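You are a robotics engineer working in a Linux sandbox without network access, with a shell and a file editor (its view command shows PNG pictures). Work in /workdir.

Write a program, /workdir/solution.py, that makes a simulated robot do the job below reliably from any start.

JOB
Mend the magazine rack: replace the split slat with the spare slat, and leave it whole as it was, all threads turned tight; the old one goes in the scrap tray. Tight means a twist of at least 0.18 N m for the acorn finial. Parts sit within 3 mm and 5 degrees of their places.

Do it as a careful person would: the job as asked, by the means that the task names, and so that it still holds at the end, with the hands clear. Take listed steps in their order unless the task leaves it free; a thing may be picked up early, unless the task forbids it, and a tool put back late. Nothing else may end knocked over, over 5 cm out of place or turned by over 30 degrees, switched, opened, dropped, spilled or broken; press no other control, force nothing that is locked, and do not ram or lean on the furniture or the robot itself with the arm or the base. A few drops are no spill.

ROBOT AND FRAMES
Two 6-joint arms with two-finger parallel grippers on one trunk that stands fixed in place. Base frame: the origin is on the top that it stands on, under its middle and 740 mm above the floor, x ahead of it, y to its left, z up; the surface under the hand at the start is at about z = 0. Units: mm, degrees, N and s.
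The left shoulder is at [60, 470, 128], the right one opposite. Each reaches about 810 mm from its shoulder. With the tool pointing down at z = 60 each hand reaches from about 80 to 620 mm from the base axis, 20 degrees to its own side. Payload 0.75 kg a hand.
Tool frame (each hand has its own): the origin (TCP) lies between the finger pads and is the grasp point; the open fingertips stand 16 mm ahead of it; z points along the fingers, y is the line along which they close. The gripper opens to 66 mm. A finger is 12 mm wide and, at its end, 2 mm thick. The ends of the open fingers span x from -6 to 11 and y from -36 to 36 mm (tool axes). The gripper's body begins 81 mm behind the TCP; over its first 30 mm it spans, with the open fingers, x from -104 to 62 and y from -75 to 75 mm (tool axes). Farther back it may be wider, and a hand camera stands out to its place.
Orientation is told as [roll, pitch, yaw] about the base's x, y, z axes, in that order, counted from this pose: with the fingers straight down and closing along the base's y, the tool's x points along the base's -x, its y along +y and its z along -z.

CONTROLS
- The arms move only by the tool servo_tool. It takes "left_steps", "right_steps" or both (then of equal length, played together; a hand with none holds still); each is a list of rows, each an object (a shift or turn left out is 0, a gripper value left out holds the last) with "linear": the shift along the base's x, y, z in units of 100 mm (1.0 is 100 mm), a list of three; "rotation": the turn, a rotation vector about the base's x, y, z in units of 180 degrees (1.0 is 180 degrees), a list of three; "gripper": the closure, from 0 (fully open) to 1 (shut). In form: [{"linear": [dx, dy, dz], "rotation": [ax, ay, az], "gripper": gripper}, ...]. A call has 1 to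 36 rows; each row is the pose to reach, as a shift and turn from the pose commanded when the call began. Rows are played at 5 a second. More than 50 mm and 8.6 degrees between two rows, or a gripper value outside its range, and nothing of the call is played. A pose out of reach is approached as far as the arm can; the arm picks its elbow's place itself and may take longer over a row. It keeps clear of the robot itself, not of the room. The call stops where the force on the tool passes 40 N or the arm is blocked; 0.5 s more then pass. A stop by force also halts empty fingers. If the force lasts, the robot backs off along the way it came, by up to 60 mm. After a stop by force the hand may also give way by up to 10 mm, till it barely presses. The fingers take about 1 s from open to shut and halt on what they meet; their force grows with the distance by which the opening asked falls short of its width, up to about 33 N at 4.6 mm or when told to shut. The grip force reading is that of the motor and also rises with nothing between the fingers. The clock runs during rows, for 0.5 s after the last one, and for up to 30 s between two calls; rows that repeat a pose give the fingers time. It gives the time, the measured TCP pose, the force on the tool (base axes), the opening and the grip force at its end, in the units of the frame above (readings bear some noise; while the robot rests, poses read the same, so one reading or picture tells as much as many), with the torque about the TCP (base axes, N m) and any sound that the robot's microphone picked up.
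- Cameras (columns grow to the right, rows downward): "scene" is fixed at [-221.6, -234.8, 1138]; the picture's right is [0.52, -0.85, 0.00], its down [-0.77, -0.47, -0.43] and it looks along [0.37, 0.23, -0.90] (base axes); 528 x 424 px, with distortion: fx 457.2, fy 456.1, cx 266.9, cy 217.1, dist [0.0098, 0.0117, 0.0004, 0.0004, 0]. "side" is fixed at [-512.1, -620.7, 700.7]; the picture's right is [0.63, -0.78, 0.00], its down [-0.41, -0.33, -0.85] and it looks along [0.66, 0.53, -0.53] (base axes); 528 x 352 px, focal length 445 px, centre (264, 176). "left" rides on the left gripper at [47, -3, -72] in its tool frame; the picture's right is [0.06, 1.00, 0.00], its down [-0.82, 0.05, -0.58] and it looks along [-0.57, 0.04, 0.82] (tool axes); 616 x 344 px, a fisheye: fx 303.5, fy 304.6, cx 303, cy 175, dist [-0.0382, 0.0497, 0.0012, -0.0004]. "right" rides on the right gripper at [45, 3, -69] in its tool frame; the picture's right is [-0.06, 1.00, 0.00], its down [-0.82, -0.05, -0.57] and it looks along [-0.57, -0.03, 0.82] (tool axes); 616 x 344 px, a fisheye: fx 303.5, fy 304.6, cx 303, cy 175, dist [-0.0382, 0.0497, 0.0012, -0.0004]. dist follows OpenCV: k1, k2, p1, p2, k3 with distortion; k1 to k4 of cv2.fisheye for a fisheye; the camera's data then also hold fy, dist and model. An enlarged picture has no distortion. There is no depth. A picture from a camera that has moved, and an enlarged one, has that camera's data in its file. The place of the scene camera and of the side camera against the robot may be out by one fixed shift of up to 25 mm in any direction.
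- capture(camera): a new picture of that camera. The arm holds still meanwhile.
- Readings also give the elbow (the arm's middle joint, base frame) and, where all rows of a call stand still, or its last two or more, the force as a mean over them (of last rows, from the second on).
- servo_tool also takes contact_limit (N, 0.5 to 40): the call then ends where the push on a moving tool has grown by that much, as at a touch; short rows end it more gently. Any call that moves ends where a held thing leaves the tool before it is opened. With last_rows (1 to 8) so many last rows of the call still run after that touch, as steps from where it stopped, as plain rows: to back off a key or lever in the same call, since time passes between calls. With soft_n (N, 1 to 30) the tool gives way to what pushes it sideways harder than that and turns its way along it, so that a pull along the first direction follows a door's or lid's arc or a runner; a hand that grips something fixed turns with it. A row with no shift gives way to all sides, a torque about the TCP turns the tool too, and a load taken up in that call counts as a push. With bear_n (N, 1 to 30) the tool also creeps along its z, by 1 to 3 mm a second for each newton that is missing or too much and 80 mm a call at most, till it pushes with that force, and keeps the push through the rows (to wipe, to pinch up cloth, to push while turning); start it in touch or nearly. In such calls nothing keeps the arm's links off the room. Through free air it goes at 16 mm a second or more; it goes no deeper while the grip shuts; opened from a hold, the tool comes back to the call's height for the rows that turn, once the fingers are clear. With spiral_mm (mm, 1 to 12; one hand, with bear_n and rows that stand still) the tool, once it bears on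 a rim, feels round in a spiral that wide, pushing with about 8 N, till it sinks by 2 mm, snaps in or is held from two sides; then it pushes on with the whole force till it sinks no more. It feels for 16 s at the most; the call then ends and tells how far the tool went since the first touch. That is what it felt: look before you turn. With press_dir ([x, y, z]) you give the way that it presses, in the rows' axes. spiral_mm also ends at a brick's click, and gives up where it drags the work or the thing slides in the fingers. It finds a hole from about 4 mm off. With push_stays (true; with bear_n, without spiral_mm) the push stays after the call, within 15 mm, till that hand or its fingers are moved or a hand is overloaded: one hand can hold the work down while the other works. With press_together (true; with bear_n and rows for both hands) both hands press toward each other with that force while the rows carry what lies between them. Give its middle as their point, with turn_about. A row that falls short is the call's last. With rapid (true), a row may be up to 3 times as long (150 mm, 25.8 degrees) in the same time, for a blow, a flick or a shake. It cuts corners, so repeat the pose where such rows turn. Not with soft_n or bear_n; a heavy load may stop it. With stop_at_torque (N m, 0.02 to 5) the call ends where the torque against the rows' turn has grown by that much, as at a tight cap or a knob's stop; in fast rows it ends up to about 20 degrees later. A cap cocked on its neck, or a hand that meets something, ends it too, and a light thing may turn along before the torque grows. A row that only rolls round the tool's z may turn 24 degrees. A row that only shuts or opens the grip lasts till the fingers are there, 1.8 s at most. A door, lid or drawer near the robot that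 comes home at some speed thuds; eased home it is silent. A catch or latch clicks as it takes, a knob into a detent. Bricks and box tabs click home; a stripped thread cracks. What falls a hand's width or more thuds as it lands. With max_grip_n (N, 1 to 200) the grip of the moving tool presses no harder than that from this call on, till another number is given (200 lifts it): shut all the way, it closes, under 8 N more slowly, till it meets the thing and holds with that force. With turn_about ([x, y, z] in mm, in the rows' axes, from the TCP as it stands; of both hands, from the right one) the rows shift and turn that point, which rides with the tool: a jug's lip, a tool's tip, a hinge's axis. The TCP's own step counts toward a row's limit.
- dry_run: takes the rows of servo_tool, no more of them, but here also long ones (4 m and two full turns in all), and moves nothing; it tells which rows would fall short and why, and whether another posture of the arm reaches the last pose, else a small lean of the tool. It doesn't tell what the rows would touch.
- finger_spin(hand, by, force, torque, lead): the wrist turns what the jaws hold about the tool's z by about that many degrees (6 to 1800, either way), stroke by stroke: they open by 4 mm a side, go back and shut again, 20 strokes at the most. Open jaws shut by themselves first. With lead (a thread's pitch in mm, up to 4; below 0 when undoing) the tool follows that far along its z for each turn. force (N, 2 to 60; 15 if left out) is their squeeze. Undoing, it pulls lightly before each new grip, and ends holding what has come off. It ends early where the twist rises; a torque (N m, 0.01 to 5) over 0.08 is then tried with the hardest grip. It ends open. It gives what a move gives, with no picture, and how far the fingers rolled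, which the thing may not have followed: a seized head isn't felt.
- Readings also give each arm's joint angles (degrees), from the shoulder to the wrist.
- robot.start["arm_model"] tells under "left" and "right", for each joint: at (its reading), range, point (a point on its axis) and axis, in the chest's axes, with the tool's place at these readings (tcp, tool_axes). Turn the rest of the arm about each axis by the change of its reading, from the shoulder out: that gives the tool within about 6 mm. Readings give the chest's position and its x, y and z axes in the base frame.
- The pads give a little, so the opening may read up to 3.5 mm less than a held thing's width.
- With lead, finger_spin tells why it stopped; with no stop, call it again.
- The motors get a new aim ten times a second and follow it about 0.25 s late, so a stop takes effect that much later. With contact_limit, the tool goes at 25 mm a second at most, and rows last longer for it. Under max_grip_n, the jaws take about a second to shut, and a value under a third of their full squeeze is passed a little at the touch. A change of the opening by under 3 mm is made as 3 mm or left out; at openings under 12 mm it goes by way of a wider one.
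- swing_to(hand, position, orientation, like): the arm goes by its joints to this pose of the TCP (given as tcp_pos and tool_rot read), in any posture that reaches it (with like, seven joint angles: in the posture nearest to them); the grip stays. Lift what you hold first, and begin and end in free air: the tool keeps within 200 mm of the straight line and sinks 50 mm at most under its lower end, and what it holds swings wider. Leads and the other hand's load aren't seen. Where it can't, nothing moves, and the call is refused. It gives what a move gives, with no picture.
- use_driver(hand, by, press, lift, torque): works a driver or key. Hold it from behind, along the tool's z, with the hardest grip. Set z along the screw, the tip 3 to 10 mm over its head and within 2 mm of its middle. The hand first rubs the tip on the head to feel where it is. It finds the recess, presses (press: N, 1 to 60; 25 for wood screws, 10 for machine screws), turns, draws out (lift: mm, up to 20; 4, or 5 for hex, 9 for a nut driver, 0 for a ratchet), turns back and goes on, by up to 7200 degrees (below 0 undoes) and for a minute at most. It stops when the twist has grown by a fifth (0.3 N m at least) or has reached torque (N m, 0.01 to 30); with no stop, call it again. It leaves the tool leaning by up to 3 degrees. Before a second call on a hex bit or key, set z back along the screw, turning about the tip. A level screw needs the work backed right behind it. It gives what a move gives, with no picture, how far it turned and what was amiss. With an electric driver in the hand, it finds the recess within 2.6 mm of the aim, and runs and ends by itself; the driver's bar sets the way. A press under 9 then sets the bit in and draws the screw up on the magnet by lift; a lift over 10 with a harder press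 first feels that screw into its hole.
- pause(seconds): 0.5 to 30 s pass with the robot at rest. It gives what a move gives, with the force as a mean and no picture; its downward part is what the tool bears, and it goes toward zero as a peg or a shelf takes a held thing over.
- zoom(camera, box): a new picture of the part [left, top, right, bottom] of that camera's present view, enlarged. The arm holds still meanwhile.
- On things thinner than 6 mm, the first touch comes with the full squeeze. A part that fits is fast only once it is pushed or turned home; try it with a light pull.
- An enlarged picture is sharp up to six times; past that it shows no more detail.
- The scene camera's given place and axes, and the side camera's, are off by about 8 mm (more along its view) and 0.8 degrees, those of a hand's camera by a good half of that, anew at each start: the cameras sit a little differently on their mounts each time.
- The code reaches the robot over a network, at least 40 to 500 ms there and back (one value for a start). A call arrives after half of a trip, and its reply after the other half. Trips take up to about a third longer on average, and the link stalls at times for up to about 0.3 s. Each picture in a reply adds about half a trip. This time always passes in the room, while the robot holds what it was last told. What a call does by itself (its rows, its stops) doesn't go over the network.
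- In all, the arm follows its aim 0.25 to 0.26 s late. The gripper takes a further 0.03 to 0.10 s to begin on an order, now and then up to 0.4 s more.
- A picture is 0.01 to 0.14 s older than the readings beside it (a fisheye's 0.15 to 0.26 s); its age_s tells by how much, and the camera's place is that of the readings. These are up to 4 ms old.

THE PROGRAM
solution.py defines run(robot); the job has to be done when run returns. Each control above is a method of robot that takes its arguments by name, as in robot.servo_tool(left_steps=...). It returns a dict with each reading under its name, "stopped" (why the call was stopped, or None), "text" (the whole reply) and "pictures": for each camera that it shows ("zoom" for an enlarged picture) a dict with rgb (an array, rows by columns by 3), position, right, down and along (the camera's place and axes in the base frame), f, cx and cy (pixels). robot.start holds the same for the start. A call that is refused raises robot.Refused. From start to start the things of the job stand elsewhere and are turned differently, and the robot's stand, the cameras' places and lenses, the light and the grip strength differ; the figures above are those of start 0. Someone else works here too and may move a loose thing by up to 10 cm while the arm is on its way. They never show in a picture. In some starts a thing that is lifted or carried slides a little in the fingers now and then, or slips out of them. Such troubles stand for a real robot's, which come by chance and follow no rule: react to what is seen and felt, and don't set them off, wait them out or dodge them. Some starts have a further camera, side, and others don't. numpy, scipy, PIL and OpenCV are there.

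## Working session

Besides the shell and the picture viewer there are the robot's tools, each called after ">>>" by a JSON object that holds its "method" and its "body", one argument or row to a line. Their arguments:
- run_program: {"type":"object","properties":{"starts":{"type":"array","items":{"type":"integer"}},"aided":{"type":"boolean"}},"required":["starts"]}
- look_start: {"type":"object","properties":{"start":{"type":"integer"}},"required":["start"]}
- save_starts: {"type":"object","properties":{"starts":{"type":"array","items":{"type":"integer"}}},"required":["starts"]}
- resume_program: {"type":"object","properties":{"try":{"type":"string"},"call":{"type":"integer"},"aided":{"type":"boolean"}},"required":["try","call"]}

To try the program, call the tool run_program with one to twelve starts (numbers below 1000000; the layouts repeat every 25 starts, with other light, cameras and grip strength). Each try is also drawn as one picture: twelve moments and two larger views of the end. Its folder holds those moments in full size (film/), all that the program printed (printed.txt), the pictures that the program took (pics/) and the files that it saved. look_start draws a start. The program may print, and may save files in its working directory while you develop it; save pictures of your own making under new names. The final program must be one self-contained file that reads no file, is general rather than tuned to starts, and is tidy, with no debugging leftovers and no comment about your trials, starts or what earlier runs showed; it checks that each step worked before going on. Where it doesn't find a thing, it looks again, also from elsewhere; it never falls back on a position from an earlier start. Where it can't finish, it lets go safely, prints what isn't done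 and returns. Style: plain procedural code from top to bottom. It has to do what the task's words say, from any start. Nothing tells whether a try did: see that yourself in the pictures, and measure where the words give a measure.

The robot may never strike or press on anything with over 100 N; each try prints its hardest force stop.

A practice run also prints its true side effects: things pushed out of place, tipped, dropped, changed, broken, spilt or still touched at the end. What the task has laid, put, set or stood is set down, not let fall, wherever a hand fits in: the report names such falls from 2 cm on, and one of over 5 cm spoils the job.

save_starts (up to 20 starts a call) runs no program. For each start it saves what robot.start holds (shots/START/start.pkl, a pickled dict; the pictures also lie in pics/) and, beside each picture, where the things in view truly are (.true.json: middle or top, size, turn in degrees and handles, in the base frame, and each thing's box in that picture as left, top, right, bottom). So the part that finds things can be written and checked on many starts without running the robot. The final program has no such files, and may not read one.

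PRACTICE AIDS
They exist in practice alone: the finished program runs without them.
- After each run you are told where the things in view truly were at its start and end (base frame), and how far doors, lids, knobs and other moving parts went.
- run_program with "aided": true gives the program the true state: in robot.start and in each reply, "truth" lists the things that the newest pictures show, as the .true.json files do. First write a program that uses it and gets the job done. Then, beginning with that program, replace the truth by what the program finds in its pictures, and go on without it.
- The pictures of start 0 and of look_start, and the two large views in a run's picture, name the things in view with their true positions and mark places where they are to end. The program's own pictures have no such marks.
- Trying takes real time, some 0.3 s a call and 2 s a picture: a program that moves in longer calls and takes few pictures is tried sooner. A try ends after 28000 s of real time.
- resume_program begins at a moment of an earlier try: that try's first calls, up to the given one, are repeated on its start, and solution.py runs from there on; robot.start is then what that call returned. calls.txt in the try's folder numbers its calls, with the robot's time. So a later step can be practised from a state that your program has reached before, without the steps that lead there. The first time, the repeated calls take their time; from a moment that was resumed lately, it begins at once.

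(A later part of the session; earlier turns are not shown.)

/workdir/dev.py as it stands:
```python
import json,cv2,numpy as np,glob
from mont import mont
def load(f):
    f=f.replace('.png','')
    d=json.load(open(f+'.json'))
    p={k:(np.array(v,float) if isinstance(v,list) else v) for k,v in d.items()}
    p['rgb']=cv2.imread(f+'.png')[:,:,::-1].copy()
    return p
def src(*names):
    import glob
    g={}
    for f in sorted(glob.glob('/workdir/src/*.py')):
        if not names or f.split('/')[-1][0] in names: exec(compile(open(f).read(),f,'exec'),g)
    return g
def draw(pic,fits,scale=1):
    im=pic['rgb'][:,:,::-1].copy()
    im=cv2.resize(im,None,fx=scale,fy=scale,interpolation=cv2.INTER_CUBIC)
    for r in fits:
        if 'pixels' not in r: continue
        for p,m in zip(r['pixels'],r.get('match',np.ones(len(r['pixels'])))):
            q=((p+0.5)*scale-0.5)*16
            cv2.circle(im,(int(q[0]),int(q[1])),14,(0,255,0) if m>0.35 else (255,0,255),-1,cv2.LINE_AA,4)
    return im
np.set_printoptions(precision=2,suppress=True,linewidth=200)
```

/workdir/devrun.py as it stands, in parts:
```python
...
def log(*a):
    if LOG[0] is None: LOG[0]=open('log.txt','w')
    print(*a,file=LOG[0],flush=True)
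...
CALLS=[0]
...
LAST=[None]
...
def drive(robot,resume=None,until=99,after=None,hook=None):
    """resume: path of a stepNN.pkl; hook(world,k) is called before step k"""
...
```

```bash
cd /workdir && ls runs/046_start1009/pics | grep png | awk -F_ '$1>=236 && $1<=262' | tr '\n' ' '; ls runs/046_start1009/pics | grep png | sed -n 95,125p | tr '\n' ' '; grep -c capture runs/046_start1009/calls.txt; awk '$1<=255' runs/046_start1009/calls.txt | grep -c "capture\|zoom"; cat src/f_find.py | sed -n 1,175p
```

```text
251_left.png 252_right.png 253_zoom.png 257_left.png 258_left.png 261_left.png 366_left.png 370_right.png 373_right.png 376_right.png 379_right.png 383_right.png 384_scene.png 385_side.png 390_left.png 393_left.png 397_right.png 398_left.png 399_right.png 403_left.png 407_left.png 410_left.png 413_left.png 416_left.png 420_right.png 424_right.png 427_right.png 430_right.png 433_right.png 434_scene.png 435_side.png 440_left.png 443_left.png 447_right.png 448_left.png 449_right.png 453_left.png 176
69


# ---------------------------------------------------------------- finding things

BENCH = np.array([[-40.0, -560.0], [600.0, 560.0]])
# For each stuff, the least and the most brightness, redness and yellowness against the lit bench.
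COLOUR_RANGES = {WALNUT: [(-2.0, 0.14, 0.08), (-0.15, 0.48, 0.8)], ASH: [(-0.75, -0.02, 0.11), (0.6, 0.24, 0.8)],
                 RED: [(-2.0, 0.45, -0.3), (0.6, 2.0, 0.4)], PAPER: [(0.08, -0.2, -0.3), (1.0, 0.05, -0.03)]}
# How much of its outline has to show, and how strongly its colour, before a thing counts as found.
LEAST_SHARE = {"slat": 0.35, "rail": 0.35, "finial": 0.2, "tray": 0.42, "rack": 0.38, "leaflet": 0.5}
LEAST_CONTRAST = {"slat": 0.6, "rail": 0.6, "finial": 0.5, "tray": 0.6, "rack": 0.2, "leaflet": 0.2}
CELL = 4.0


def bench_grid(low, high, spacing):
    xs, ys = (np.arange(first, last, spacing) for first, last in zip(low, high))
    return np.stack([*np.meshgrid(xs, ys, indexing="ij"), np.zeros((len(xs), len(ys)))], -1)


def look_up(world, picture, image, points):
    """What image (one value a pixel of the newest picture) holds at these points; not a number outside it."""
    points = carry(inverse(located(world, "picture")), points)
    pixels = project(picture, points)
    return np.where(inside(picture, pixels) & (points[..., 2] > 0), sample(image, pixels), np.nan)


def against_bench(world, picture):
    smooth = cv2.GaussianBlur(shades(picture), (0, 0), 0.7)
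    points = bench_grid((0, -450), (500, 450), 10).reshape(-1, 3)
    bench = np.column_stack([look_up(world, picture, smooth[..., k].copy(), points) for k in range(3)])
    bench = bench[np.isfinite(bench[:, 0])]
    bench = bench if len(bench) > 100 else smooth.reshape(-1, 3)
    return smooth - np.median(bench[bench[:, 0] >= np.median(bench[:, 0])], 0)


def likeness(world, picture, name, *unmasked):
    """How much each pixel looks like the stuff of name; not a number where another thing or a finger shows."""
    stuff = BULK[form(name)]["stuff"]
    low, high = np.array(COLOUR_RANGES[stuff])
    relative = against_bench(world, picture)
    if stuff == ASH:  # Pale wood loses its colour in strong light.
        relative += np.clip(relative[..., :1], 0, 0.5) * (0, 0.15, 0.3)
    image = np.clip(np.minimum(relative - low, high - relative) / (0.25, 0.1, 0.1) + 0.5, 0, 1).prod(-1).astype(np.float32)
    covers = [(other, BULK[form(other)]) for other in world["shapes"] if other not in (name, *unmasked)]
    for other, part in covers + [(hand, part) for hand in HANDS for part in shape_of(world, hand)[:6]]:
        points = carry(inverse(located(world, "picture")) @ located(world, other), edge_points([part], 8))
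        points = points[points[:, 2] > 0.3 * np.linalg.norm(points, axis=1)]
        if len(points) > 2:
            cv2.fillConvexPoly(image, cv2.convexHull(project(picture, points).astype(np.int32)), np.nan)
    return image


def probes(name):
    """Points just inside the patches of name and around them, with weights that measure the contrast."""
    points, weights = [], []
    for frame, width, length in PATCHES[form(name)]:
        for gap, weight in ((0, 1.0), (22, -0.8)):
            corners = np.array([(1, 1, 0), (1, -1, 0), (-1, -1, 0), (-1, 1, 0)]) * [width + gap, length + gap, 0]
            ring = np.vstack([np.linspace(first, last, int(np.linalg.norm(last - first) / 25) + 2, endpoint=False)
                              for first, last in zip(corners, np.roll(corners, 1, 0))])
            points.append(carry(frame, ring))
            weights.append(np.full(len(ring), weight / len(ring)))
    return np.vstack(points), np.concatenate(weights) / (len(weights) / 2)


def likely_places(world, picture, image, name):
    """The places on the bench where name stands out most in its likeness, best first."""
    yaws = {"finial": [0], "rack": range(-45, 46, 3), "leaflet": range(-60, 61, 2)}.get(kind(name), range(-90, 90, 2))
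    points, weights = probes(name)
    border = int(np.linalg.norm(points[:, :2], axis=1).max() / CELL) + 2
    grid = bench_grid(BENCH[0] - border * CELL, BENCH[1] + border * CELL, CELL)
    heights = np.round((points[:, 2] + STANDS_AT[form(name)]) / 4) * 4
    layers = {z: np.nan_to_num(look_up(world, picture, image, grid + Z * z)) for z in set(heights)}
    rows, columns = np.array(grid.shape[:2]) - 2 * border
    scores = np.zeros((len(yaws), rows, columns), np.float32)
    for score, yaw in zip(scores, yaws):
        cells = np.round(points @ turn(Z * yaw).T / CELL).astype(int) + border
        for (row, column, _), z, weight in zip(cells, heights, weights):
            score += np.float32(weight) * layers[z][row:row + rows, column:column + columns]
    best, places = scores.max(0), []
    while best.max() > 0.2 and len(places) < 4:
        row, column = np.unravel_index(best.argmax(), best.shape)
        x, y, _ = grid[border + row, border + column]
        places.append(upright(x, y, 0, yaws[scores[:, row, column].argmax()]))
        cv2.circle(best, (int(column), int(row)), 10, 0, -1)
    return places


def contrast(world, picture, image, name):
    """How much more name looks like its stuff than its surroundings do; less if too little of it shows."""
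    points, weights = probes(name)
    values = look_up(world, picture, image, carry(located(world, name), points))
    shown = weights[np.isfinite(values) & (weights > 0)].sum()
    return np.nan_to_num(values) @ weights / max(shown, 0.75)


def slid_along(world, picture, name):
    """How far a bar lies along its own length from where it is thought to be, judged by where its sides show."""
    if kind(name) not in BARS:
        return 0.0
    width, _, height = SHAPES[form(name)][0]["ends"].max((0, 1))
    frame = relation(world, "picture", name)[0]
    endless = block((-width, width), (-300, 300), (-height, height), BULK[form(name)]["stuff"], 0.6)
    edges = outline(picture, placed([endless], frame), in_the_way(world, name), 2.0)
    rim = edges["before"] != edges["behind"]
    if rim.sum() < 20:
        return 0.0
    match = support(np.zeros(len(rim)), *edge_evidence(picture, edges, 4)[2:], 1.5)[0][rim]
    ys, slides = carry(inverse(frame), edges["points"][rim])[:, 1], np.arange(-140, 141, 2.0)
    length = (SHAPES[form(name)][0] if form(name) == "fallen slat" else BULK[form(name)])["ends"][..., 1].max()
    scores = (np.abs(ys - slides[:, None]) < length) @ (match - 0.3) - 0.04 * np.abs(slides)
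    return slides[scores.argmax()]


def tried_at(world, picture, image, name, place):
    """Supposes that name is about at this place. Gives the share of its outline that shows, and what is then known."""
    shape = rack_solids(world["fitted"]) if name == "rack" else SHAPES[form(name)]
    least = max(LEAST_SHARE[kind(name)], 0.35)
    if name in world["frames"] and kind(name) in BARS and place[:3, 1] @ located(world, name)[:3, 1] < 0:
        place = place @ spin(Z * 180)
    for _ in range(2):
        trial = copied(world)
        stand(trial, name, place, 25 if name == "rack" else 12, 2.5)
        share = sight(trial, picture, name, shape, least=least - 0.1, spacing=4.0)
        slide = slid_along(trial, picture, name)
        place = located(trial, name) @ shift(y=slide)
        log('   place', name, place[:2, 3], heading(place), 'share', share, slide, contrast(trial, picture, image, name))
        if not share or abs(slide) < 8:
            break
    trial["shapes"][name] = shape
    good = share >= least and abs(slide) < 12 and contrast(trial, picture, image, name) > LEAST_CONTRAST[kind(name)]
    return share * good, trial


def spot(world, picture, name):
    """Searches the whole newest picture for name, which stands or lies somewhere on the bench."""
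    names = postures(name)
    for posture in names:
        world["shapes"].pop(posture, None)
    image = likeness(world, picture, names[0])
    for place in likely_places(world, picture, image, names[0]):
        share, best = tried_at(world, picture, image, names[0], place)
        for fallen in names[1:]:
            trials = [tried_at(world, picture, image, fallen, place @ spin(Z * yaw))
                      for yaw in (range(0, 360, 30) if kind(name) == "finial" else [0])]
            share, best = max([(share * 1.1, best)] + trials, key=lambda trial: trial[0])
        if share:
            world.update(best)
            return True
    return False


def still_there(world, picture, name, slack=24):
    """Whether the newest picture shows name about where it was; its place is then improved."""
    share = sight(world, picture, name, least=0.55 if kind(name) == "finial" else 0.35)
    log('   there', name, slid_along(world, picture, name))
    return share > 0 and abs(slid_along(world, picture, name)) < slack


def stand(world, name, place, slip, twist):
    """Notes that name stands on the bench, about at this place."""
    place = upright(*place[:2, 3], STANDS_AT[form(name)], heading(place))
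    tilt, twist = {"finial": (0.1, 0), "fallen finial": (15, 4 * twist)}.get(form(name), (0.1, twist))
    define(world, name, place, (slip, slip, 0.2, tilt, 0.1, twist))
```

```bash
cd /workdir && cat > t43.py <<'EOF'
import glob,re,json
for run in ['029_start21','035_start56','037_start63','037_start65','041_start73','041_start74','041_start85','044_start68','045_start110','045_start121']:
    L=open('runs/%s/log.txt'%run).read().split('\n')
    for i,l in enumerate(L):
        if l.startswith('RuntimeError') and 'slipped' in l:
            j=i
            while not L[j].startswith('Traceback'): j-=1
            mv=[x for x in L[max(0,j-12):j] if x.startswith('mv')][-2:]
            print(run,l[18:-25]); 
            for x in mv: print('    ',x[:150])
            g=[x for x in L[i:i+200] if x.startswith('GRIP') or x.startswith('PERCH')][:1]
            print('    ',g[0][:110] if g else '')
EOF
python3 t43.py; grep -n "def moved" -A8 devrun.py | head -14
```

```text
029_start21 top rail s
     mv 1017 l [466.3 239.9  58.8] err [ 0.8 -0.  -2.8] [0.2 0.2 0.1] dq [ 0.   0.5 -0.2 -0.2 -0.1  0.2] F [-1.1, -0.6, -8.1] o 31.3  
     mv 1021 l [192.   36.3 260.2] err [273.6 204.6 -95.5] [ 1.   0.3 -8.5] dq [-48.    9.5   4.6  11.8  -4.2 -58.9] F [5.6, -0.8, 2.6] o 0.0 stopped in ro
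     
035_start56 number 4 slat s
     mv 500 l [198.7 -13.  257.8] err [-0.7 -0.8 -1.3] [ 0.2 -0.2  0.3] dq [ 0.3  0.2 -0.1 -0.4 -0.   0.5] F [-5.0, 14.1, -7.7] o 10.8  
     mv 509 l [318.3 450.   92.9] err [0.2 0.2 3.7] [0.1 0.2 0.6] dq [ 0.2 -0.2 -0.7 -0.5  1.2  1. ] F [-5.1, 1.0, -2.3] o 0.0 stopped in row 31 (left hand
     GRIP number 4 slat 6.371185302734375 left [330.59 449.68  12.4 ] 91.06335409372383 [ 0. 12.  8.] [0. 0. 0.]
037_start63 top rail s
     mv 388 l [198.4 -12.4 258.1] err [ 0.   0.7 -2.5] [0.4 0.2 0. ] dq [-0.   0.1  0.3  0.   0.1  0. ] F [-4.5, 14.6, -10.3] o 31.2  
     mv 392 l [490.  282.3  91.3] err [-235.  -269.8  212.1] [ 0.6 -0.4  1.2] dq [ 47.1   2.9 -46.5 -10.2  34.1  55.5] F [6.1, -10.7, 7.7] o 0.0 stopped in
     
037_start65 spare slat s
     mv 659 l [251.1 199.  289. ] err [0.2 1.2 0.2] [ 0.1 -0.2  0.5] dq [-0.1 -0.3  0.2 -0.2 -0.2  0.3] F [7.1, -6.0, 5.0] o 65.8  
     mv 662 r [190.7 -30.4 320. ] err [  -5.4 -297.8 -107.1] [-0.3 -1.2 89.1] dq [ -32.6  -39.2   64.3    4.3   -0.1 -122.8] F [-1.0, -0.2, 0.3] o 0.0 stop
     GRIP spare slat 27.625431060791016 right [ 194.67 -334.25   12.4 ] 83.06092958783134 [  0. -12.   8.] [0. 0. 0
041_start73 top rail s
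     mv 391 l [193.2 -13.7 217.1] err [-0.9 -0.1 -0.8] [ 0.2  0.2 -0. ] dq [ 0.1  0.1 -0.1  0.1  0.2  0. ] F [-2.7, 11.5, -4.4] o 55.4  
     mv 395 l [192.4 -14.  257. ] err [  0.1   0.3 -13.3] [0.  0.1 0.1] dq [-0.  -0.6  3.5  0.1 -2.8 -0.2] F [2.1, -4.3, 4.0] o 0.0 stopped in row 6 (left 
     PERCH top rail [  0.   0. 206.] [0.48 0.63 0.47 0.63] [ -0.94  -0.82 203.45   0.15  -0.93  -0.09]
041_start74 top rail s
     mv 431 l [206.7   2.6 257.6] err [-0.4  0.5 -2.2] [ 0.3 -0.1 -0.2] dq [ 0.1  0.   0.4 -0.1 -0.1 -0.1] F [-4.0, 12.8, -7.4] o 31.2  
     mv 439 l [490.  283.1  90.8] err [ 1.  -0.1  0.7] [ 0.1  0.2 -0.1] dq [-0.   0.3 -0.6 -0.1  0.5  0. ] F [-6.4, 0.1, -1.1] o 0.0 stopped in row 28 (lef
     GRIP top rail 16.95513916015625 left [491.5  270.48   7.98] -0.43352553713892056 [ 0.  12.  10.5] [0. 0. 0.]
041_start85 number 6 slat s
     mv 466 l [197.3  -1.2 191.3] err [-0.2 -0.7 -0.1] [ 0.  -0.  -0.1] dq [ 0.   0.1 -0.2  0.   0.1 -0.1] F [5.4, -15.8, 3.4] o 35.2  
     mv 470 l [196.9  -1.5 257.7] err [ -0.    0.9 -32.9] [0.1 0.1 0.1] dq [-0.  -1.2  8.2  0.1 -6.8 -0.7] F [0.6, 0.3, 0.4] o 0.0 stopped in row 7 (left h
     PERCH number 6 slat [  0.     0.   183.68] [0.52 0.62 0.52 0.63] [  0.07   0.16 180.99   0.04   0.63  -0.08]
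044_start68 number 4 slat s
     mv 552 l [195.3   6.3 255.8] err [ 1.3 -0.4 -3.1] [ 0.3 -0.1  0.1] dq [-0.1  0.2  0.2 -0.2 -0.3  0. ] F [-4.0, 11.1, -6.4] o 10.9  
     mv 561 l [307.1 380.   90.9] err [-0.6 -0.5 31.2] [ 0.1 -0.2 -0.4] dq [ 0.2 -3.4 -4.   0.6  7.1 -1.3] F [0.6, -0.5, -1.1] o 0.0 stopped in row 27 (lef
     GRIP number 4 slat 9.253257751464844 left [321.17 379.07  12.4 ] 89.31159868411879 [ 0. 12.  8.] [0. 0. 0.]
045_start110 top rail s
     mv 546 l [189.8 -16.2 259.2] err [-0.2 -0.4 -3.2] [ 0.4  0.2 -0.3] dq [ 0.   0.3  0.   0.1  0.1 -0.3] F [-4.9, 15.0, -7.8] o 31.3  
     mv 552 l [490.  282.7  92.6] err [-276.8 -287.5  206. ] [ 1.   0.3 -7.1] dq [ 51.4   2.7 -45.   -8.6  33.8  52. ] F [5.1, -11.8, 9.0] o 0.0 stopped in
     PERCH top rail [  0.   0. 206.] [0.51 0.63 0.51 0.63] [  0.11  -0.8  203.56   0.14  -1.12  -0.03]
045_start110 number 5 slat s
     mv 679 l [189.4 -15.9 166.4] err [-0.6 -0.4 -1.2] [0.  0.3 0. ] dq [-0.   0.1  0.1  0.3 -0.1 -0.1] F [0.7, -2.6, 4.9] o 34.7  
     mv 684 l [188.9 -16.2 255.2] err [ -0.   -0.5 -46.5] [0.1 0.2 0.3] dq [-0.  -1.2 10.8  0.2 -9.4 -0.8] F [1.8, -2.7, 2.2] o 0.0 stopped in row 9 (left 
     PERCH number 5 slat [  0.     0.   158.82] [0.47 0.59 0.48 0.6 ] [  0.03   0.06 156.37   0.21   0.59  -0.  ]
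045_start110 top rail s
     mv 1251 l [490.7 283.5  58.5] err [-0.5 -0.3 -2.2] [ 0.1  0.3 -0.2] dq [ 0.   0.3 -0.1  0.   0.1 -0.2] F [0.0, 0.2, -7.7] o 31.3  
     mv 1256 l [188.7 -21.4 300. ] err [230.4 171.    5. ] [0.7 0.2 4.3] dq [-36.   -1.    0.7   6.7   6.1 -29. ] F [-2.0, 0.4, -1.9] o 0.0 stopped in row 
     PERCH top rail [  0.   0. 206.] [0. 0. 0. 0.] [  0.   0. 206.   0.   0.   0.]
045_start121 number 5 slat s
     mv 603 l [199.7  30.5 166.3] err [-0.4  0.2 -0.8] [ 0.1  0.1 -0. ] dq [ 0.   0.   0.1  0.1 -0.1 -0. ] F [0.5, -4.0, 4.1] o 34.8  
     mv 608 l [199.6  30.6 256.2] err [  0.   -0.3 -53.7] [0.3 0.  0.2] dq [  0.1  -0.1  10.3  -0.  -10.   -0.2] F [-1.1, 2.6, -1.1] o 0.0 stopped in row 8
     PERCH number 5 slat [  0.     0.   158.82] [0.52 0.6  0.51 0.6 ] [  0.26   0.07 156.45  -0.02   0.44  -0.04]
045_start121 number 5 slat s
     mv 651 l [199.2  29.8 167. ] err [-0.5 -0.7 -0.6] [-0.1  0.2  0.1] dq [ 0.   0.1  0.   0.2 -0.1  0.1] F [0.4, -1.3, 5.8] o 35.0  ?
     mv 656 l [199.2  29.6 256.4] err [ -0.8   0.1 -37.7] [0.2 0.2 0.1] dq [ 0.1 -0.4  7.7  0.2 -7.1 -0.2] F [-2.0, 4.1, -2.2] o 0.0 stopped in row 11 (lef
     PERCH number 5 slat [  0.     0.   158.82] [0.52 0.62 0.5  0.62] [  0.31   0.07 156.35  -0.09   0.41  -0.05]
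```

```bash
cd /workdir && cat test_drop.py; sed -n 1,100p devrun.py | cut -c1-220; sed -n 1,119p src/c_things.py
```

```text
import sys; sys.path.insert(0,'/workdir')
import devrun, numpy as np
G=devrun.G
def run(robot):
    drops={'top rail':[(0,0,-8)],'number 6 slat':[(0,0,-20),(3,0,-30)],'number 5 slat':[(0,2,-20)],'number 4 slat':[(-3,0,-28)]}
    f=G['take_bar']
    def take_bar(w,hand,name):
        r=f(w,hand,name)
        if r and drops.get(name):
            d=drops[name].pop(0); G['log']('DROP',name,d)
            T=G['pose'](d)@G['located'](w,hand)
            G['reach'](w,hand,T); G['open_for'](w,hand,name); G['move'](w,hand,G['raised'](T,20))
        return r
    G['take_bar']=take_bar
    devrun.drive(robot,resume='/workdir/runs/037_start64/step04.pkl',until=8)
"""Development harness: loads src/*.py and supplies tracing."""
import glob,pickle,cv2,numpy as np,time
from dev import draw
np.set_printoptions(precision=2,suppress=True,linewidth=220)
G={}
LOG=[None];N=[0]
def log(*a):
    if LOG[0] is None: LOG[0]=open('log.txt','w')
    print(*a,file=LOG[0],flush=True)
def TRACE(world,picture,name,found,step,surprise,good):
    N[0]+=1
    cam=world['parent']['picture']
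    log('  see %03d'%N[0],cam,'f%d'%picture['f'],name,'share %.2f n %d'%(found['share'],found['count']),'step',step,'sur %.1f'%surprise,'sd',np.sqrt(np.abs(np.diag(found['cover']))),'' if good else 'REJECTED')
    cv2.imwrite('fit%03d.jpg'%N[0],draw(picture,[found]))
def MOVED(world,hand,goal,stopped,change,angles,lag):
    T=G['located'](world,hand);r=world['reading']
    log('mv %.0f'%r['clock'],hand[0],goal[:3,3].round(1),'err',(T[:3,3]-goal[:3,3]).round(1),G['turn_of'](T[:3,:3]@goal[:3,:3].T).round(1),'dq',(world['angles'][hand]-angles).round(1),'F',r[hand+'_contact_force'],'o',r[h
G.update(TRACE=TRACE,MOVED=MOVED,log=log)
for f in sorted(glob.glob('/workdir/src/*.py')): exec(compile(open(f).read(),f,'exec'),G)
_fit=G['fit']
def fit(picture,solids,guess,freedom,others=(),spacing=6.0):
    r=_fit(picture,solids,guess,freedom,others,spacing)
    if os.path.exists('/workdir/DUMP'):
        with open('fits.pkl','ab') as o: pickle.dump((N[0]+1,CALLS[0],{k:v for k,v in picture.items() if k not in('rgb','colours')},solids,guess,freedom,others,spacing,r['pose'],r['share']),o)
    return r
G['fit']=fit
def save(world,name):
    pickle.dump({k:v for k,v in world.items() if k!='robot'},open(name+'.pkl','wb'))
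    log('SAVED',name,'clock',world['reading']['clock'])
def restore(robot,path):
    w=pickle.load(open(path,'rb'));w['robot']=robot;w.setdefault('barred',[]);w.setdefault('makeshift grips',[])
    return w
G.update(save=save,restore=restore)
def truth(reply,name):
    t=reply['truth'];t=t['things'] if isinstance(t,dict) else t
    return [x for x in t if x['name']==name]
G['truth']=truth

import traceback,types,json,os
CALLS=[0]
def proxy(robot,hook=None):
    P=types.SimpleNamespace(start=robot.start,Refused=robot.Refused)
    def wrap(n):
        f=getattr(robot,n)
        def g(**k):
            CALLS[0]+=1
            r=f(**k)
            LAST[0]=r
            if r.get('truth'):
                t=r['truth'];t=t['things'] if isinstance(t,dict) else t
                with open('truth.jsonl','a') as o: o.write(json.dumps([CALLS[0],N[0],[(x['name'],x['centre'],x['yaw'],x.get('tilt')) for x in t if 'centre' in x]])+'\n')
            if 'out of reach' in r.get('text',''): log('SHORT call',CALLS[0],[l[58:] for l in r['text'].split('\n') if 'out of reach' in l])
            if r.get('stopped'): log('STOPPED call',CALLS[0],r['stopped'])
            if r.get('sound') or 'heard' in r.get('text','') or 'microphone' in r.get('text',''): log('SOUND',r.get('sound'),[l for l in r['text'].split('\n') if 'heard' in l or 'sound' in l or 'microphone' in l])
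            return r
        return g
    for n in ('servo_tool','capture','zoom','swing_to','dry_run','finger_spin','pause'): setattr(P,n,wrap(n))
    return P
LAST=[None]
G['traceback']=traceback
def drive(robot,resume=None,until=99,after=None,hook=None):
    """resume: path of a stepNN.pkl; hook(world,k) is called before step k"""
    P=proxy(robot); k=[0]; first=0
    if resume:
        w=restore(P,resume); first=w['_step']; CALLS[0]=w['_call']; G['new_world']=lambda r: w
    f=G['persist']
    def g(world,words,*a):
        k[0]+=1
        if k[0]<=first: return True
        if k[0]>until: raise StopIteration
        if hook: hook(world,k[0])
        log('=== STEP',k[0],words,'call',CALLS[0],'clock',world['reading']['clock'])
        r=f(world,words,*a)
        world['_step']=k[0];world['_call']=CALLS[0]
        save(world,'step%02d'%k[0]); log('   at call',CALLS[0])
        return r
    G['persist']=g
    try: G['run'](P)
    except StopIteration: print('until',k[0]-1,'call',CALLS[0])
    except Exception as e:
        log(traceback.format_exc()); print('CRASH step',k[0],'call',CALLS[0],repr(e)[:300])

# ---------------------------------------------------------------- the shapes of the things

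HAND_BODY = [block(*spans, ROBOT) for spans in (
    ((-32, 32), (-76, 76), (-112, -78)), ((-106, -25), (-26, 26), (-145, -80)),
    ((30, 64), (-18, 18), (-100, -58)), ((-40, 40), (-40, 40), (-235, -110)))]


def finger_solids(opening):
    """The two blades of a gripper in its tool frame, then all that lies behind them."""
    blade = [(7.7, 0, 16), (7.7, 2, 16), (-2, 0, 16), (-2, 2, 16), (15, 3.6, -20), (15, 17.5, -20),
             (-29.5, 7.7, -60), (-29.5, 25, -60), (15, 7.7, -60)]
    bulge = [(18 + 11 * np.cos(a), y, -30 + 11 * np.sin(a)) for a in np.arange(8) * np.pi / 4 for y in (5, 33)]
    root = [(x, y, z) for x in (-20, 20) for y, z in ((12, -25), (20, -25), (12, -60), (40, -60))]
    return [solid((np.array(shape) + Y * opening / 2) * [1, side, 1], ROBOT)
            for shape in (blade, bulge, root) for side in (-1, 1)] + HAND_BODY


# A slat's frame has its origin in the middle, y along it and z up; so has the rail's.
SLAT_END, SLAT_HEIGHT = 130.0, 24.85
SLAT = [block((-6, 6), (-108, 108), (-9.4, 9.4), ASH, 0.6)] + [
    solid([(x, side * y, up * z) for x in (-6, 6) for up in (-1, 1)
           for y, z in ((108, 10.4), (110, 12.4), (128, 12.4), (130, 10.4))], ASH, 0.4) for side in (-1, 1)]
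RAIL = [block((-16, 16), (-156, 156), (-8, 8), WALNUT, 1.0)]
# Each kind of bar as its middle and its two ends.
PIECES = {"slat": SLAT, "rail": [block((-16, 16), ys, (-8, 8), WALNUT, 1.0) for ys in ((-130, 130), (-156, -130), (130, 156))]}
# A finial's frame has its origin in the middle of its foot.
FINIAL = [lathed(profile, WALNUT) for profile in (
    [(11, 0), (11, 3.8), (9.2, 7.6)], [(9.2, 7.6), (11.2, 12.5)],
    [(11.2, 12.5), (14.1, 15.2), (14.1, 26.2), (10.7, 33.1), (3.6, 38)])]
TRAY_FLOOR = 4.0
TRAY = [block((-60, 60), (-155, 155), (0, TRAY_FLOOR), RED)] + [
    block(xs, ys, (TRAY_FLOOR, 35), RED) for side in (-1, 1)
    for xs, ys in (((side * 57, side * 60), (-155, 155)), ((-57, 57), (side * 152, side * 155)))]
# The leaflet leans back on a stand; its frame has its origin under the middle of its lower edge.
LEAFLET = placed([block((0, 1.5), (-210, 210), (0, 303), PAPER)], shift(2, 0, 3) @ spin(Y * 30))

# The rack's frame has its origin on the bench, under the middle of the side that comes apart; x points
# to the other side.
DEPTH, POST_Y, POST_TOP, RAIL_TOP, STUD_TOP, SLAT_FLOOR = 124.0, 136.0, 196.0, 212.0, 222.7, 44.0
LOOSE_GAP, PITCH = 6.0, 1.0
STUD = [lathed([(2.9, POST_TOP), (2.9, STUD_TOP - 1.2), (1.9, STUD_TOP)], STEEL, 12)]


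def kind(name):
    return name.split()[-1]


def form(name):
    """A part that has fallen over goes by a name of its own, with a frame of its own that is level."""
    return "fallen " * name.startswith("fallen ") + kind(name)


def postures(name):
    name = name.removeprefix("fallen ")
    return [name, "fallen " + name] if kind(name) in TOPPLED else [name]


def slat_seat(level):
    return shift(z=SLAT_FLOOR + (level + 0.5) * SLAT_HEIGHT)


# Where each part that comes off belongs, from the first to come off to the last.
SEATS = {"right finial": shift(0, -POST_Y, RAIL_TOP), "left finial": shift(0, POST_Y, RAIL_TOP),
         "top rail": shift(z=POST_TOP + 8), **{f"number {level + 1} slat": slat_seat(level) for level in range(5, -1, -1)}}


def rack_solids(fitted):
    """The frame of the rack with those of its parts that are fitted."""
    slats = sum(kind(name) == "slat" for name in fitted)
    parts = [block((7, DEPTH - 7), (-126, 126), (18, 24), ASH)]
    for x in (0, DEPTH):
        parts.append(block((x - 7, x + 7), (-122, 122), (18, 44), WALNUT, 1.0))
    for side, finial in ((-1, "right finial"), (1, "left finial")):
        y = side * POST_Y
        parts.append(block((DEPTH - 14, DEPTH + 14), (y - 14, y + 14), (0, POST_TOP), WALNUT, 1.0))
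        parts.append(block((-14, 14), (side * 130.8, side * 150), (0, POST_TOP), WALNUT, 1.0))
        parts += [block(xs, (side * 122, side * 130.8), (0, POST_TOP), WALNUT, 1.0) for xs in ((-14, -6.3), (6.3, 14))]
        parts += [block((14, DEPTH - 14), (y - 7, y + 7), zs, WALNUT, 1.0) for zs in ((18, 44), (156, 182))]
        parts.append(block((DEPTH / 2 - 20, DEPTH / 2 + 20), (y - 4, y + 4), (44, 156), ASH, 0.5))
        parts += placed(FINIAL, shift(DEPTH, y, RAIL_TOP))
        parts += placed(FINIAL, SEATS[finial]) if finial in fitted else placed(STUD, shift(y=y))
    parts += placed(RAIL, shift(DEPTH, 0, POST_TOP + 8))
    parts += [block((x - 6, x + 6), (-130, 130), (47, SLAT_FLOOR + count * SLAT_HEIGHT - 3), ASH, 0.6)
              for x, count in ((0, slats), (DEPTH, 6)) if count]
    if "top rail" in fitted:
        parts += placed(RAIL, SEATS["top rail"])
    elif slats:
        parts += placed(SLAT[1:], slat_seat(slats - 1))
    return parts


# How a part that has fallen over lies in its level frame; a finial rocks either way from this on its round head.
TOPPLED = {"slat": spin(Y * 90), "finial": spin(X * 104) @ shift(z=-22)}
SHAPES = {"slat": SLAT, "rail": RAIL, "finial": FINIAL, "tray": TRAY, "leaflet": LEAFLET,
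          "fallen slat": placed(SLAT, TOPPLED["slat"]), "fallen finial": placed(FINIAL, TOPPLED["finial"])}
# For each form of thing: one convex solid that holds it, the height of its origin when it is on the
# bench, and the flat patches (frame, half width, half length) by whose colour it is spotted.
BULK = {"slat": block((-6, 6), (-130, 130), (-12.4, 12.4), ASH), "rail": RAIL[0],
        "finial": block((-14, 14), (-14, 14), (0, 38), WALNUT), "tray": block((-60, 60), (-155, 155), (0, 35), RED),
        "rack": block((-16, DEPTH + 16), (-156, 156), (0, 250), WALNUT),
        "leaflet": solid([(x, y, z) for y in (-210, 210) for x, z in ((0, 0), (193, 0), (150, 266), (160, 266))], PAPER),
        "fallen slat": block((-12.4, 12.4), (-130, 130), (-6, 6), ASH),
        "fallen finial": block((-14, 14), (-16, 22), (-14, 14), WALNUT)}
STANDS_AT = {"slat": 12.4, "rail": 8.0, "finial": 0.0, "tray": 0.0, "rack": 0.0, "leaflet": 0.0,
             "fallen slat": 6.0, "fallen finial": 14.3}
PATCHES = {"slat": [(shift(z=3), 2, 124)], "rail": [(shift(z=4), 11, 150)], "finial": [(shift(z=20), 7, 7)],
           "tray": [(shift(z=20), 52, 147)], "rack": [(shift(x, 0, 206), 11, 150) for x in (0, DEPTH)],
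           "leaflet": [(shift(78, 0, 134) @ spin(-Y * 60), 144, 203)],
           "fallen slat": [(shift(z=4), 4, 124)], "fallen finial": [(shift(y=2), 7, 7)]}
BARS = ("slat", "rail")
# The opening that the fingers read on each form of part, and the height of the grip over its origin.
WIDTH = {"slat": 10.8, "rail": 31.1, "finial": 26.2, "fallen slat": 17.6, "fallen finial": 26.2}
GRIP_HEIGHT = {"slat": 8.0, "rail": 10.5, "finial": 25.0, "fallen slat": 14.0, "fallen finial": 5.0}


def edge_points(solids, spacing=20.0):
    return np.vstack([np.linspace(first, last, int(np.linalg.norm(last - first) / spacing) + 2)
                      for part in solids for first, last in part["ends"]])
```

```bash
cd /workdir && ls runs/046_start1009/pics | grep png | sed -n 68,86p | tr '\n' ' '; sed -n 1,194p src/b_fit.py | grep -n "^def " -A1 | grep -v "^--" | cut -c1-170; grep -n "def cast" -A18 src/b_fit.py; sed -n 178,275p src/d_world.py
```

```text
280_left.png 288_left.png 291_left.png 295_right.png 296_left.png 297_right.png 301_left.png 305_left.png 308_left.png 311_left.png 314_left.png 319_right.png 322_right.png 325_right.png 328_right.png 332_right.png 333_scene.png 334_side.png 339_left.png 7:def solid(corners, stuff, bevel=0.0):
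8-    corners = np.asarray(corners, float)
20:def block(xs, ys, zs, stuff, bevel=0.0):
21-    return solid([(x, y, z) for x in xs for y in ys for z in zs], stuff, bevel)
24:def lathed(profile, stuff, sides=20):
25-    angles = np.arange(sides) * 2 * np.pi / sides
29:def placed(solids, frame):
30-    result = []
37:def cast(solids, rays):
38-    """Distance, stuff and face normal of what each ray from the origin meets first."""
54:def outline(picture, solids, others, spacing):
55-    """Points on the edges of solids (camera's axes) that should show, and the stuff on each side."""
103:def edge_evidence(picture, edges, reach):
104-    """Looks across each expected edge; gives its pixel, its normal, and the places and strengths of steps."""
132:def support(moves, places, strengths, blur):
133-    """How well edges that are moved by so many pixels meet a step, and the steps that they meet."""
139:def settle(slopes, places, strengths, guesses, centre, blurs, worth):
140-    """Climbs from each guess to the nearest best fit; gives the best of them and its information."""
151:def fit(picture, solids, guess, freedom, others=(), spacing=6.0, worth=0.25):
152-    """Fits the pose of solids in the camera's axes.
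37:def cast(solids, rays):
38-    """Distance, stuff and face normal of what each ray from the origin meets first."""
39-    distance = np.full(len(rays), 1e6)
40-    stuff = np.full(len(rays), AIR)
41-    normal = np.zeros((len(rays), 3))
42-    for part in solids:
43-        planes = part["planes"]
44-        rate = rays @ planes[:, :3].T
45-        reach = -planes[:, 3] / np.where(np.abs(rate) < 1e-9, 1e-9, rate)
46-        entries = np.where(rate < -1e-9, reach, -1e9)
47-        entry = entries.max(1)
48-        hit = (entry < np.where(rate >= -1e-9, reach, 1e9).min(1)) & (entry > 0) & (entry < distance)
49-        distance[hit], stuff[hit] = entry[hit], part["stuff"]
50-        normal[hit] = planes[entries[hit].argmax(1), :3]
51-    return distance, stuff, normal
52-
53-
54-def outline(picture, solids, others, spacing):
55-    """Points on the edges of solids (camera's axes) that should show, and the stuff on each side."""
        define(world, hand + " tool", np.eye(4), (1.2, 1.0, 1.2, 0.3, 0.3, 0.3))
        define(world, hand + " play", np.eye(4), PLAY)
        world["command"][hand] = read_pose(start, hand)
        world["lag"][hand] = USUAL_LAG.copy()
        world["sure"][hand] = False
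    for camera, picture in start["pictures"].items():
        world["lens"][camera] = picture
        if camera in HANDS:
            world["stated"][camera] = inverse(read_pose(start, camera)) @ stated_pose(picture)
            define(world, camera + " camera", world["stated"][camera], (5, 4, 6, 0.5, 0.5, 0.5), camera)
        else:
            world["stated"][camera] = stated_pose(picture)
            define(world, camera + " camera", stated_pose(picture), (12, 12, 18, 0.8, 0.8, 0.8))
    return world


# ---------------------------------------------------------------- looking

# What one picture cannot tell: at best, and of a bar that is seen end on from the hand that holds it.
BLUR, END_ON_BLUR = (0.15, 0.15, 0.15, 0.05, 0.05, 0.05), (0.15, 1.0, 1.0, 1.0, 1.0, 0.08)


def viewed(world, camera, picture):
    """Hangs the picture's own frame (an enlarged one is turned) on its camera."""
    stated = world["stated"][camera]
    if camera in HANDS:
        stated = read_pose(world["reading"], camera) @ stated
    turned = (inverse(stated) @ stated_pose(picture))[:3, :3]
    enlarged = "model" not in picture and picture["f"] > 1.05 * world["lens"][camera]["f"]
    define(world, "picture", pose(axes=turned if enlarged else None), (0.1, 0.1, 0.2, 0.05, 0.05, 0.05), camera + " camera")
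    return picture


def snap(world, camera, points=None, margin=15):
    """A new picture; enlarged to the given points (base frame) where that gains detail."""
    lens = world["lens"][camera]
    rows, columns = lens["rgb"].shape[:2]
    if points is not None:
        pixels = project(lens, carry(inverse(located(world, camera + " camera")), points))
        low = np.clip(pixels.min(0) - margin, 0, [columns - 60, rows - 60])
        high = np.clip(pixels.max(0) + margin, low + 60, [columns, rows])
        if np.max(high - low) < 0.6 * columns:
            box = [int(value) for value in (*low, *high)]
            return viewed(world, camera, world["robot"].zoom(camera=camera, box=box)["pictures"]["zoom"])
    return viewed(world, camera, world["robot"].capture(camera=camera)["pictures"][camera])


def shape_of(world, name):
    if name in HANDS:
        return finger_solids(world["reading"][name + "_opening"])
    return world["shapes"][name]


def in_the_way(world, name):
    """The solids of all but name, in the axes of the newest picture."""
    back = inverse(located(world, "picture"))
    return [part for other in (*HANDS, *world["shapes"]) if other != name
            for part in placed(shape_of(world, other), back @ located(world, other))]


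def sight(world, picture, name, solids=None, hidden_by=(), least=0.35, spacing=6.0):
    """Finds name in the newest picture and learns from it. Gives the share of its outline that was found."""
    solids = solids or shape_of(world, name)
    guess, slopes = relation(world, "picture", name)
    end_on = kind(name) in BARS and world["parent"]["picture"] == f"{world['parent'][name]} camera"
    expected = slopes @ world["cover"] @ slopes.T + np.diag(np.square(END_ON_BLUR if end_on else BLUR))
    found = fit(picture, solids, guess, np.linalg.cholesky(expected), placed(hidden_by, guess) + in_the_way(world, name), spacing)
    step = offset(guess, found["pose"])
    surprise = np.sqrt(step @ np.linalg.solve(expected, step))
    good = found["share"] >= least and found["count"] >= 8 and surprise < 6
    TRACE(world, picture, name, found, step, surprise, good)
    if good:
        learn(world, slopes, expected, step, found["cover"])
    return found["share"] if good else 0.0


def copied(world):
    return {**world, **{key: world[key].copy() for key in ("frames", "parent", "cover", "shapes")}}


def sight_anew(world, picture, name, doubts, least):
    """Like sight; if name shows poorly, it may have moved by several times the doubts, and the best fit counts."""
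    trials = []
    for amount in (0, 4, 12):
        trial = copied(world)
        loosen(trial, name, np.minimum(amount * np.array(doubts), (25, 25, 12, 10, 3, 6)))
        trials.append((sight(trial, picture, name, least=least) * (1 - 0.01 * amount), trial))
        if trials[-1][0] > least + 0.12:
            break
    share, trial = max(trials, key=lambda entry: entry[0])
    if share:
        world.update(trial)
    return share > 0


def sight_fingers(world, picture, hand):
    fingers = shape_of(world, hand)
    return sight(world, picture, hand, fingers[:2], fingers[2:], least=0.74, spacing=3.0)
```

```bash
cd /workdir && rm -rf /tmp/slots && mkdir -p /tmp/slots && chmod 777 /tmp/slots && cat > test_drop2.py <<'EOF'
import sys,os,pickle; sys.path.insert(0,'/workdir')
import devrun, numpy as np
G=devrun.G
DS=[28,45,62,80,100,120,145,175]
def run(robot):
    for k in range(99):
        try: os.close(os.open('/tmp/slots/%d'%k,os.O_CREAT|os.O_EXCL)); break
        except OSError: pass
    d=[DS[k%len(DS)]]; print('drop at',d)
    f=G['reach']
    def reach(w,hand,*stops,**o):
        if d and G['held_by'](w,hand)=='top rail' and len(stops)>2:
            p0=G['located'](w,hand); pts=[p0]+list(stops); fine=[G['between'](a,b,s) for a,b in zip(pts,pts[1:]) for s in np.linspace(0,1,20)]
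            n=next(i for i,T in enumerate(fine) if np.linalg.norm((T-p0)[:2,3])>d[0]); d.pop()
            f(w,hand,stops[0],fine[n],within=8); G['open_for'](w,hand,'top rail'); G['set_grip'](w,hand,0)
            G['move'](w,hand,G['raised'](fine[n],5))
        return f(w,hand,*stops,**o)
    G['reach']=reach
    def look_on_rack(w,name):
        G['save'](w,'lost'); print('lost at call',devrun.CALLS[0])
        out=[]
        for hand in G['HANDS']:
            G['set_grip'](w,hand,66); G['stand_by'](w,hand,30)
        pics={h:G['snap'](w,h) for h in list(G['HANDS'])+['scene']}
        t=[x for x in devrun.LAST[0]['truth']['things']] if isinstance(devrun.LAST[0]['truth'],dict) else devrun.LAST[0]['truth']
        pickle.dump(({k:v for k,v in w.items() if k!='robot'},pics,t),open('views.pkl','wb'))
        raise StopIteration
    G['look_on_rack']=look_on_rack
    devrun.drive(robot,until=7)
EOF
cp test_drop2.py solution.py
```

```text
(no output)
```

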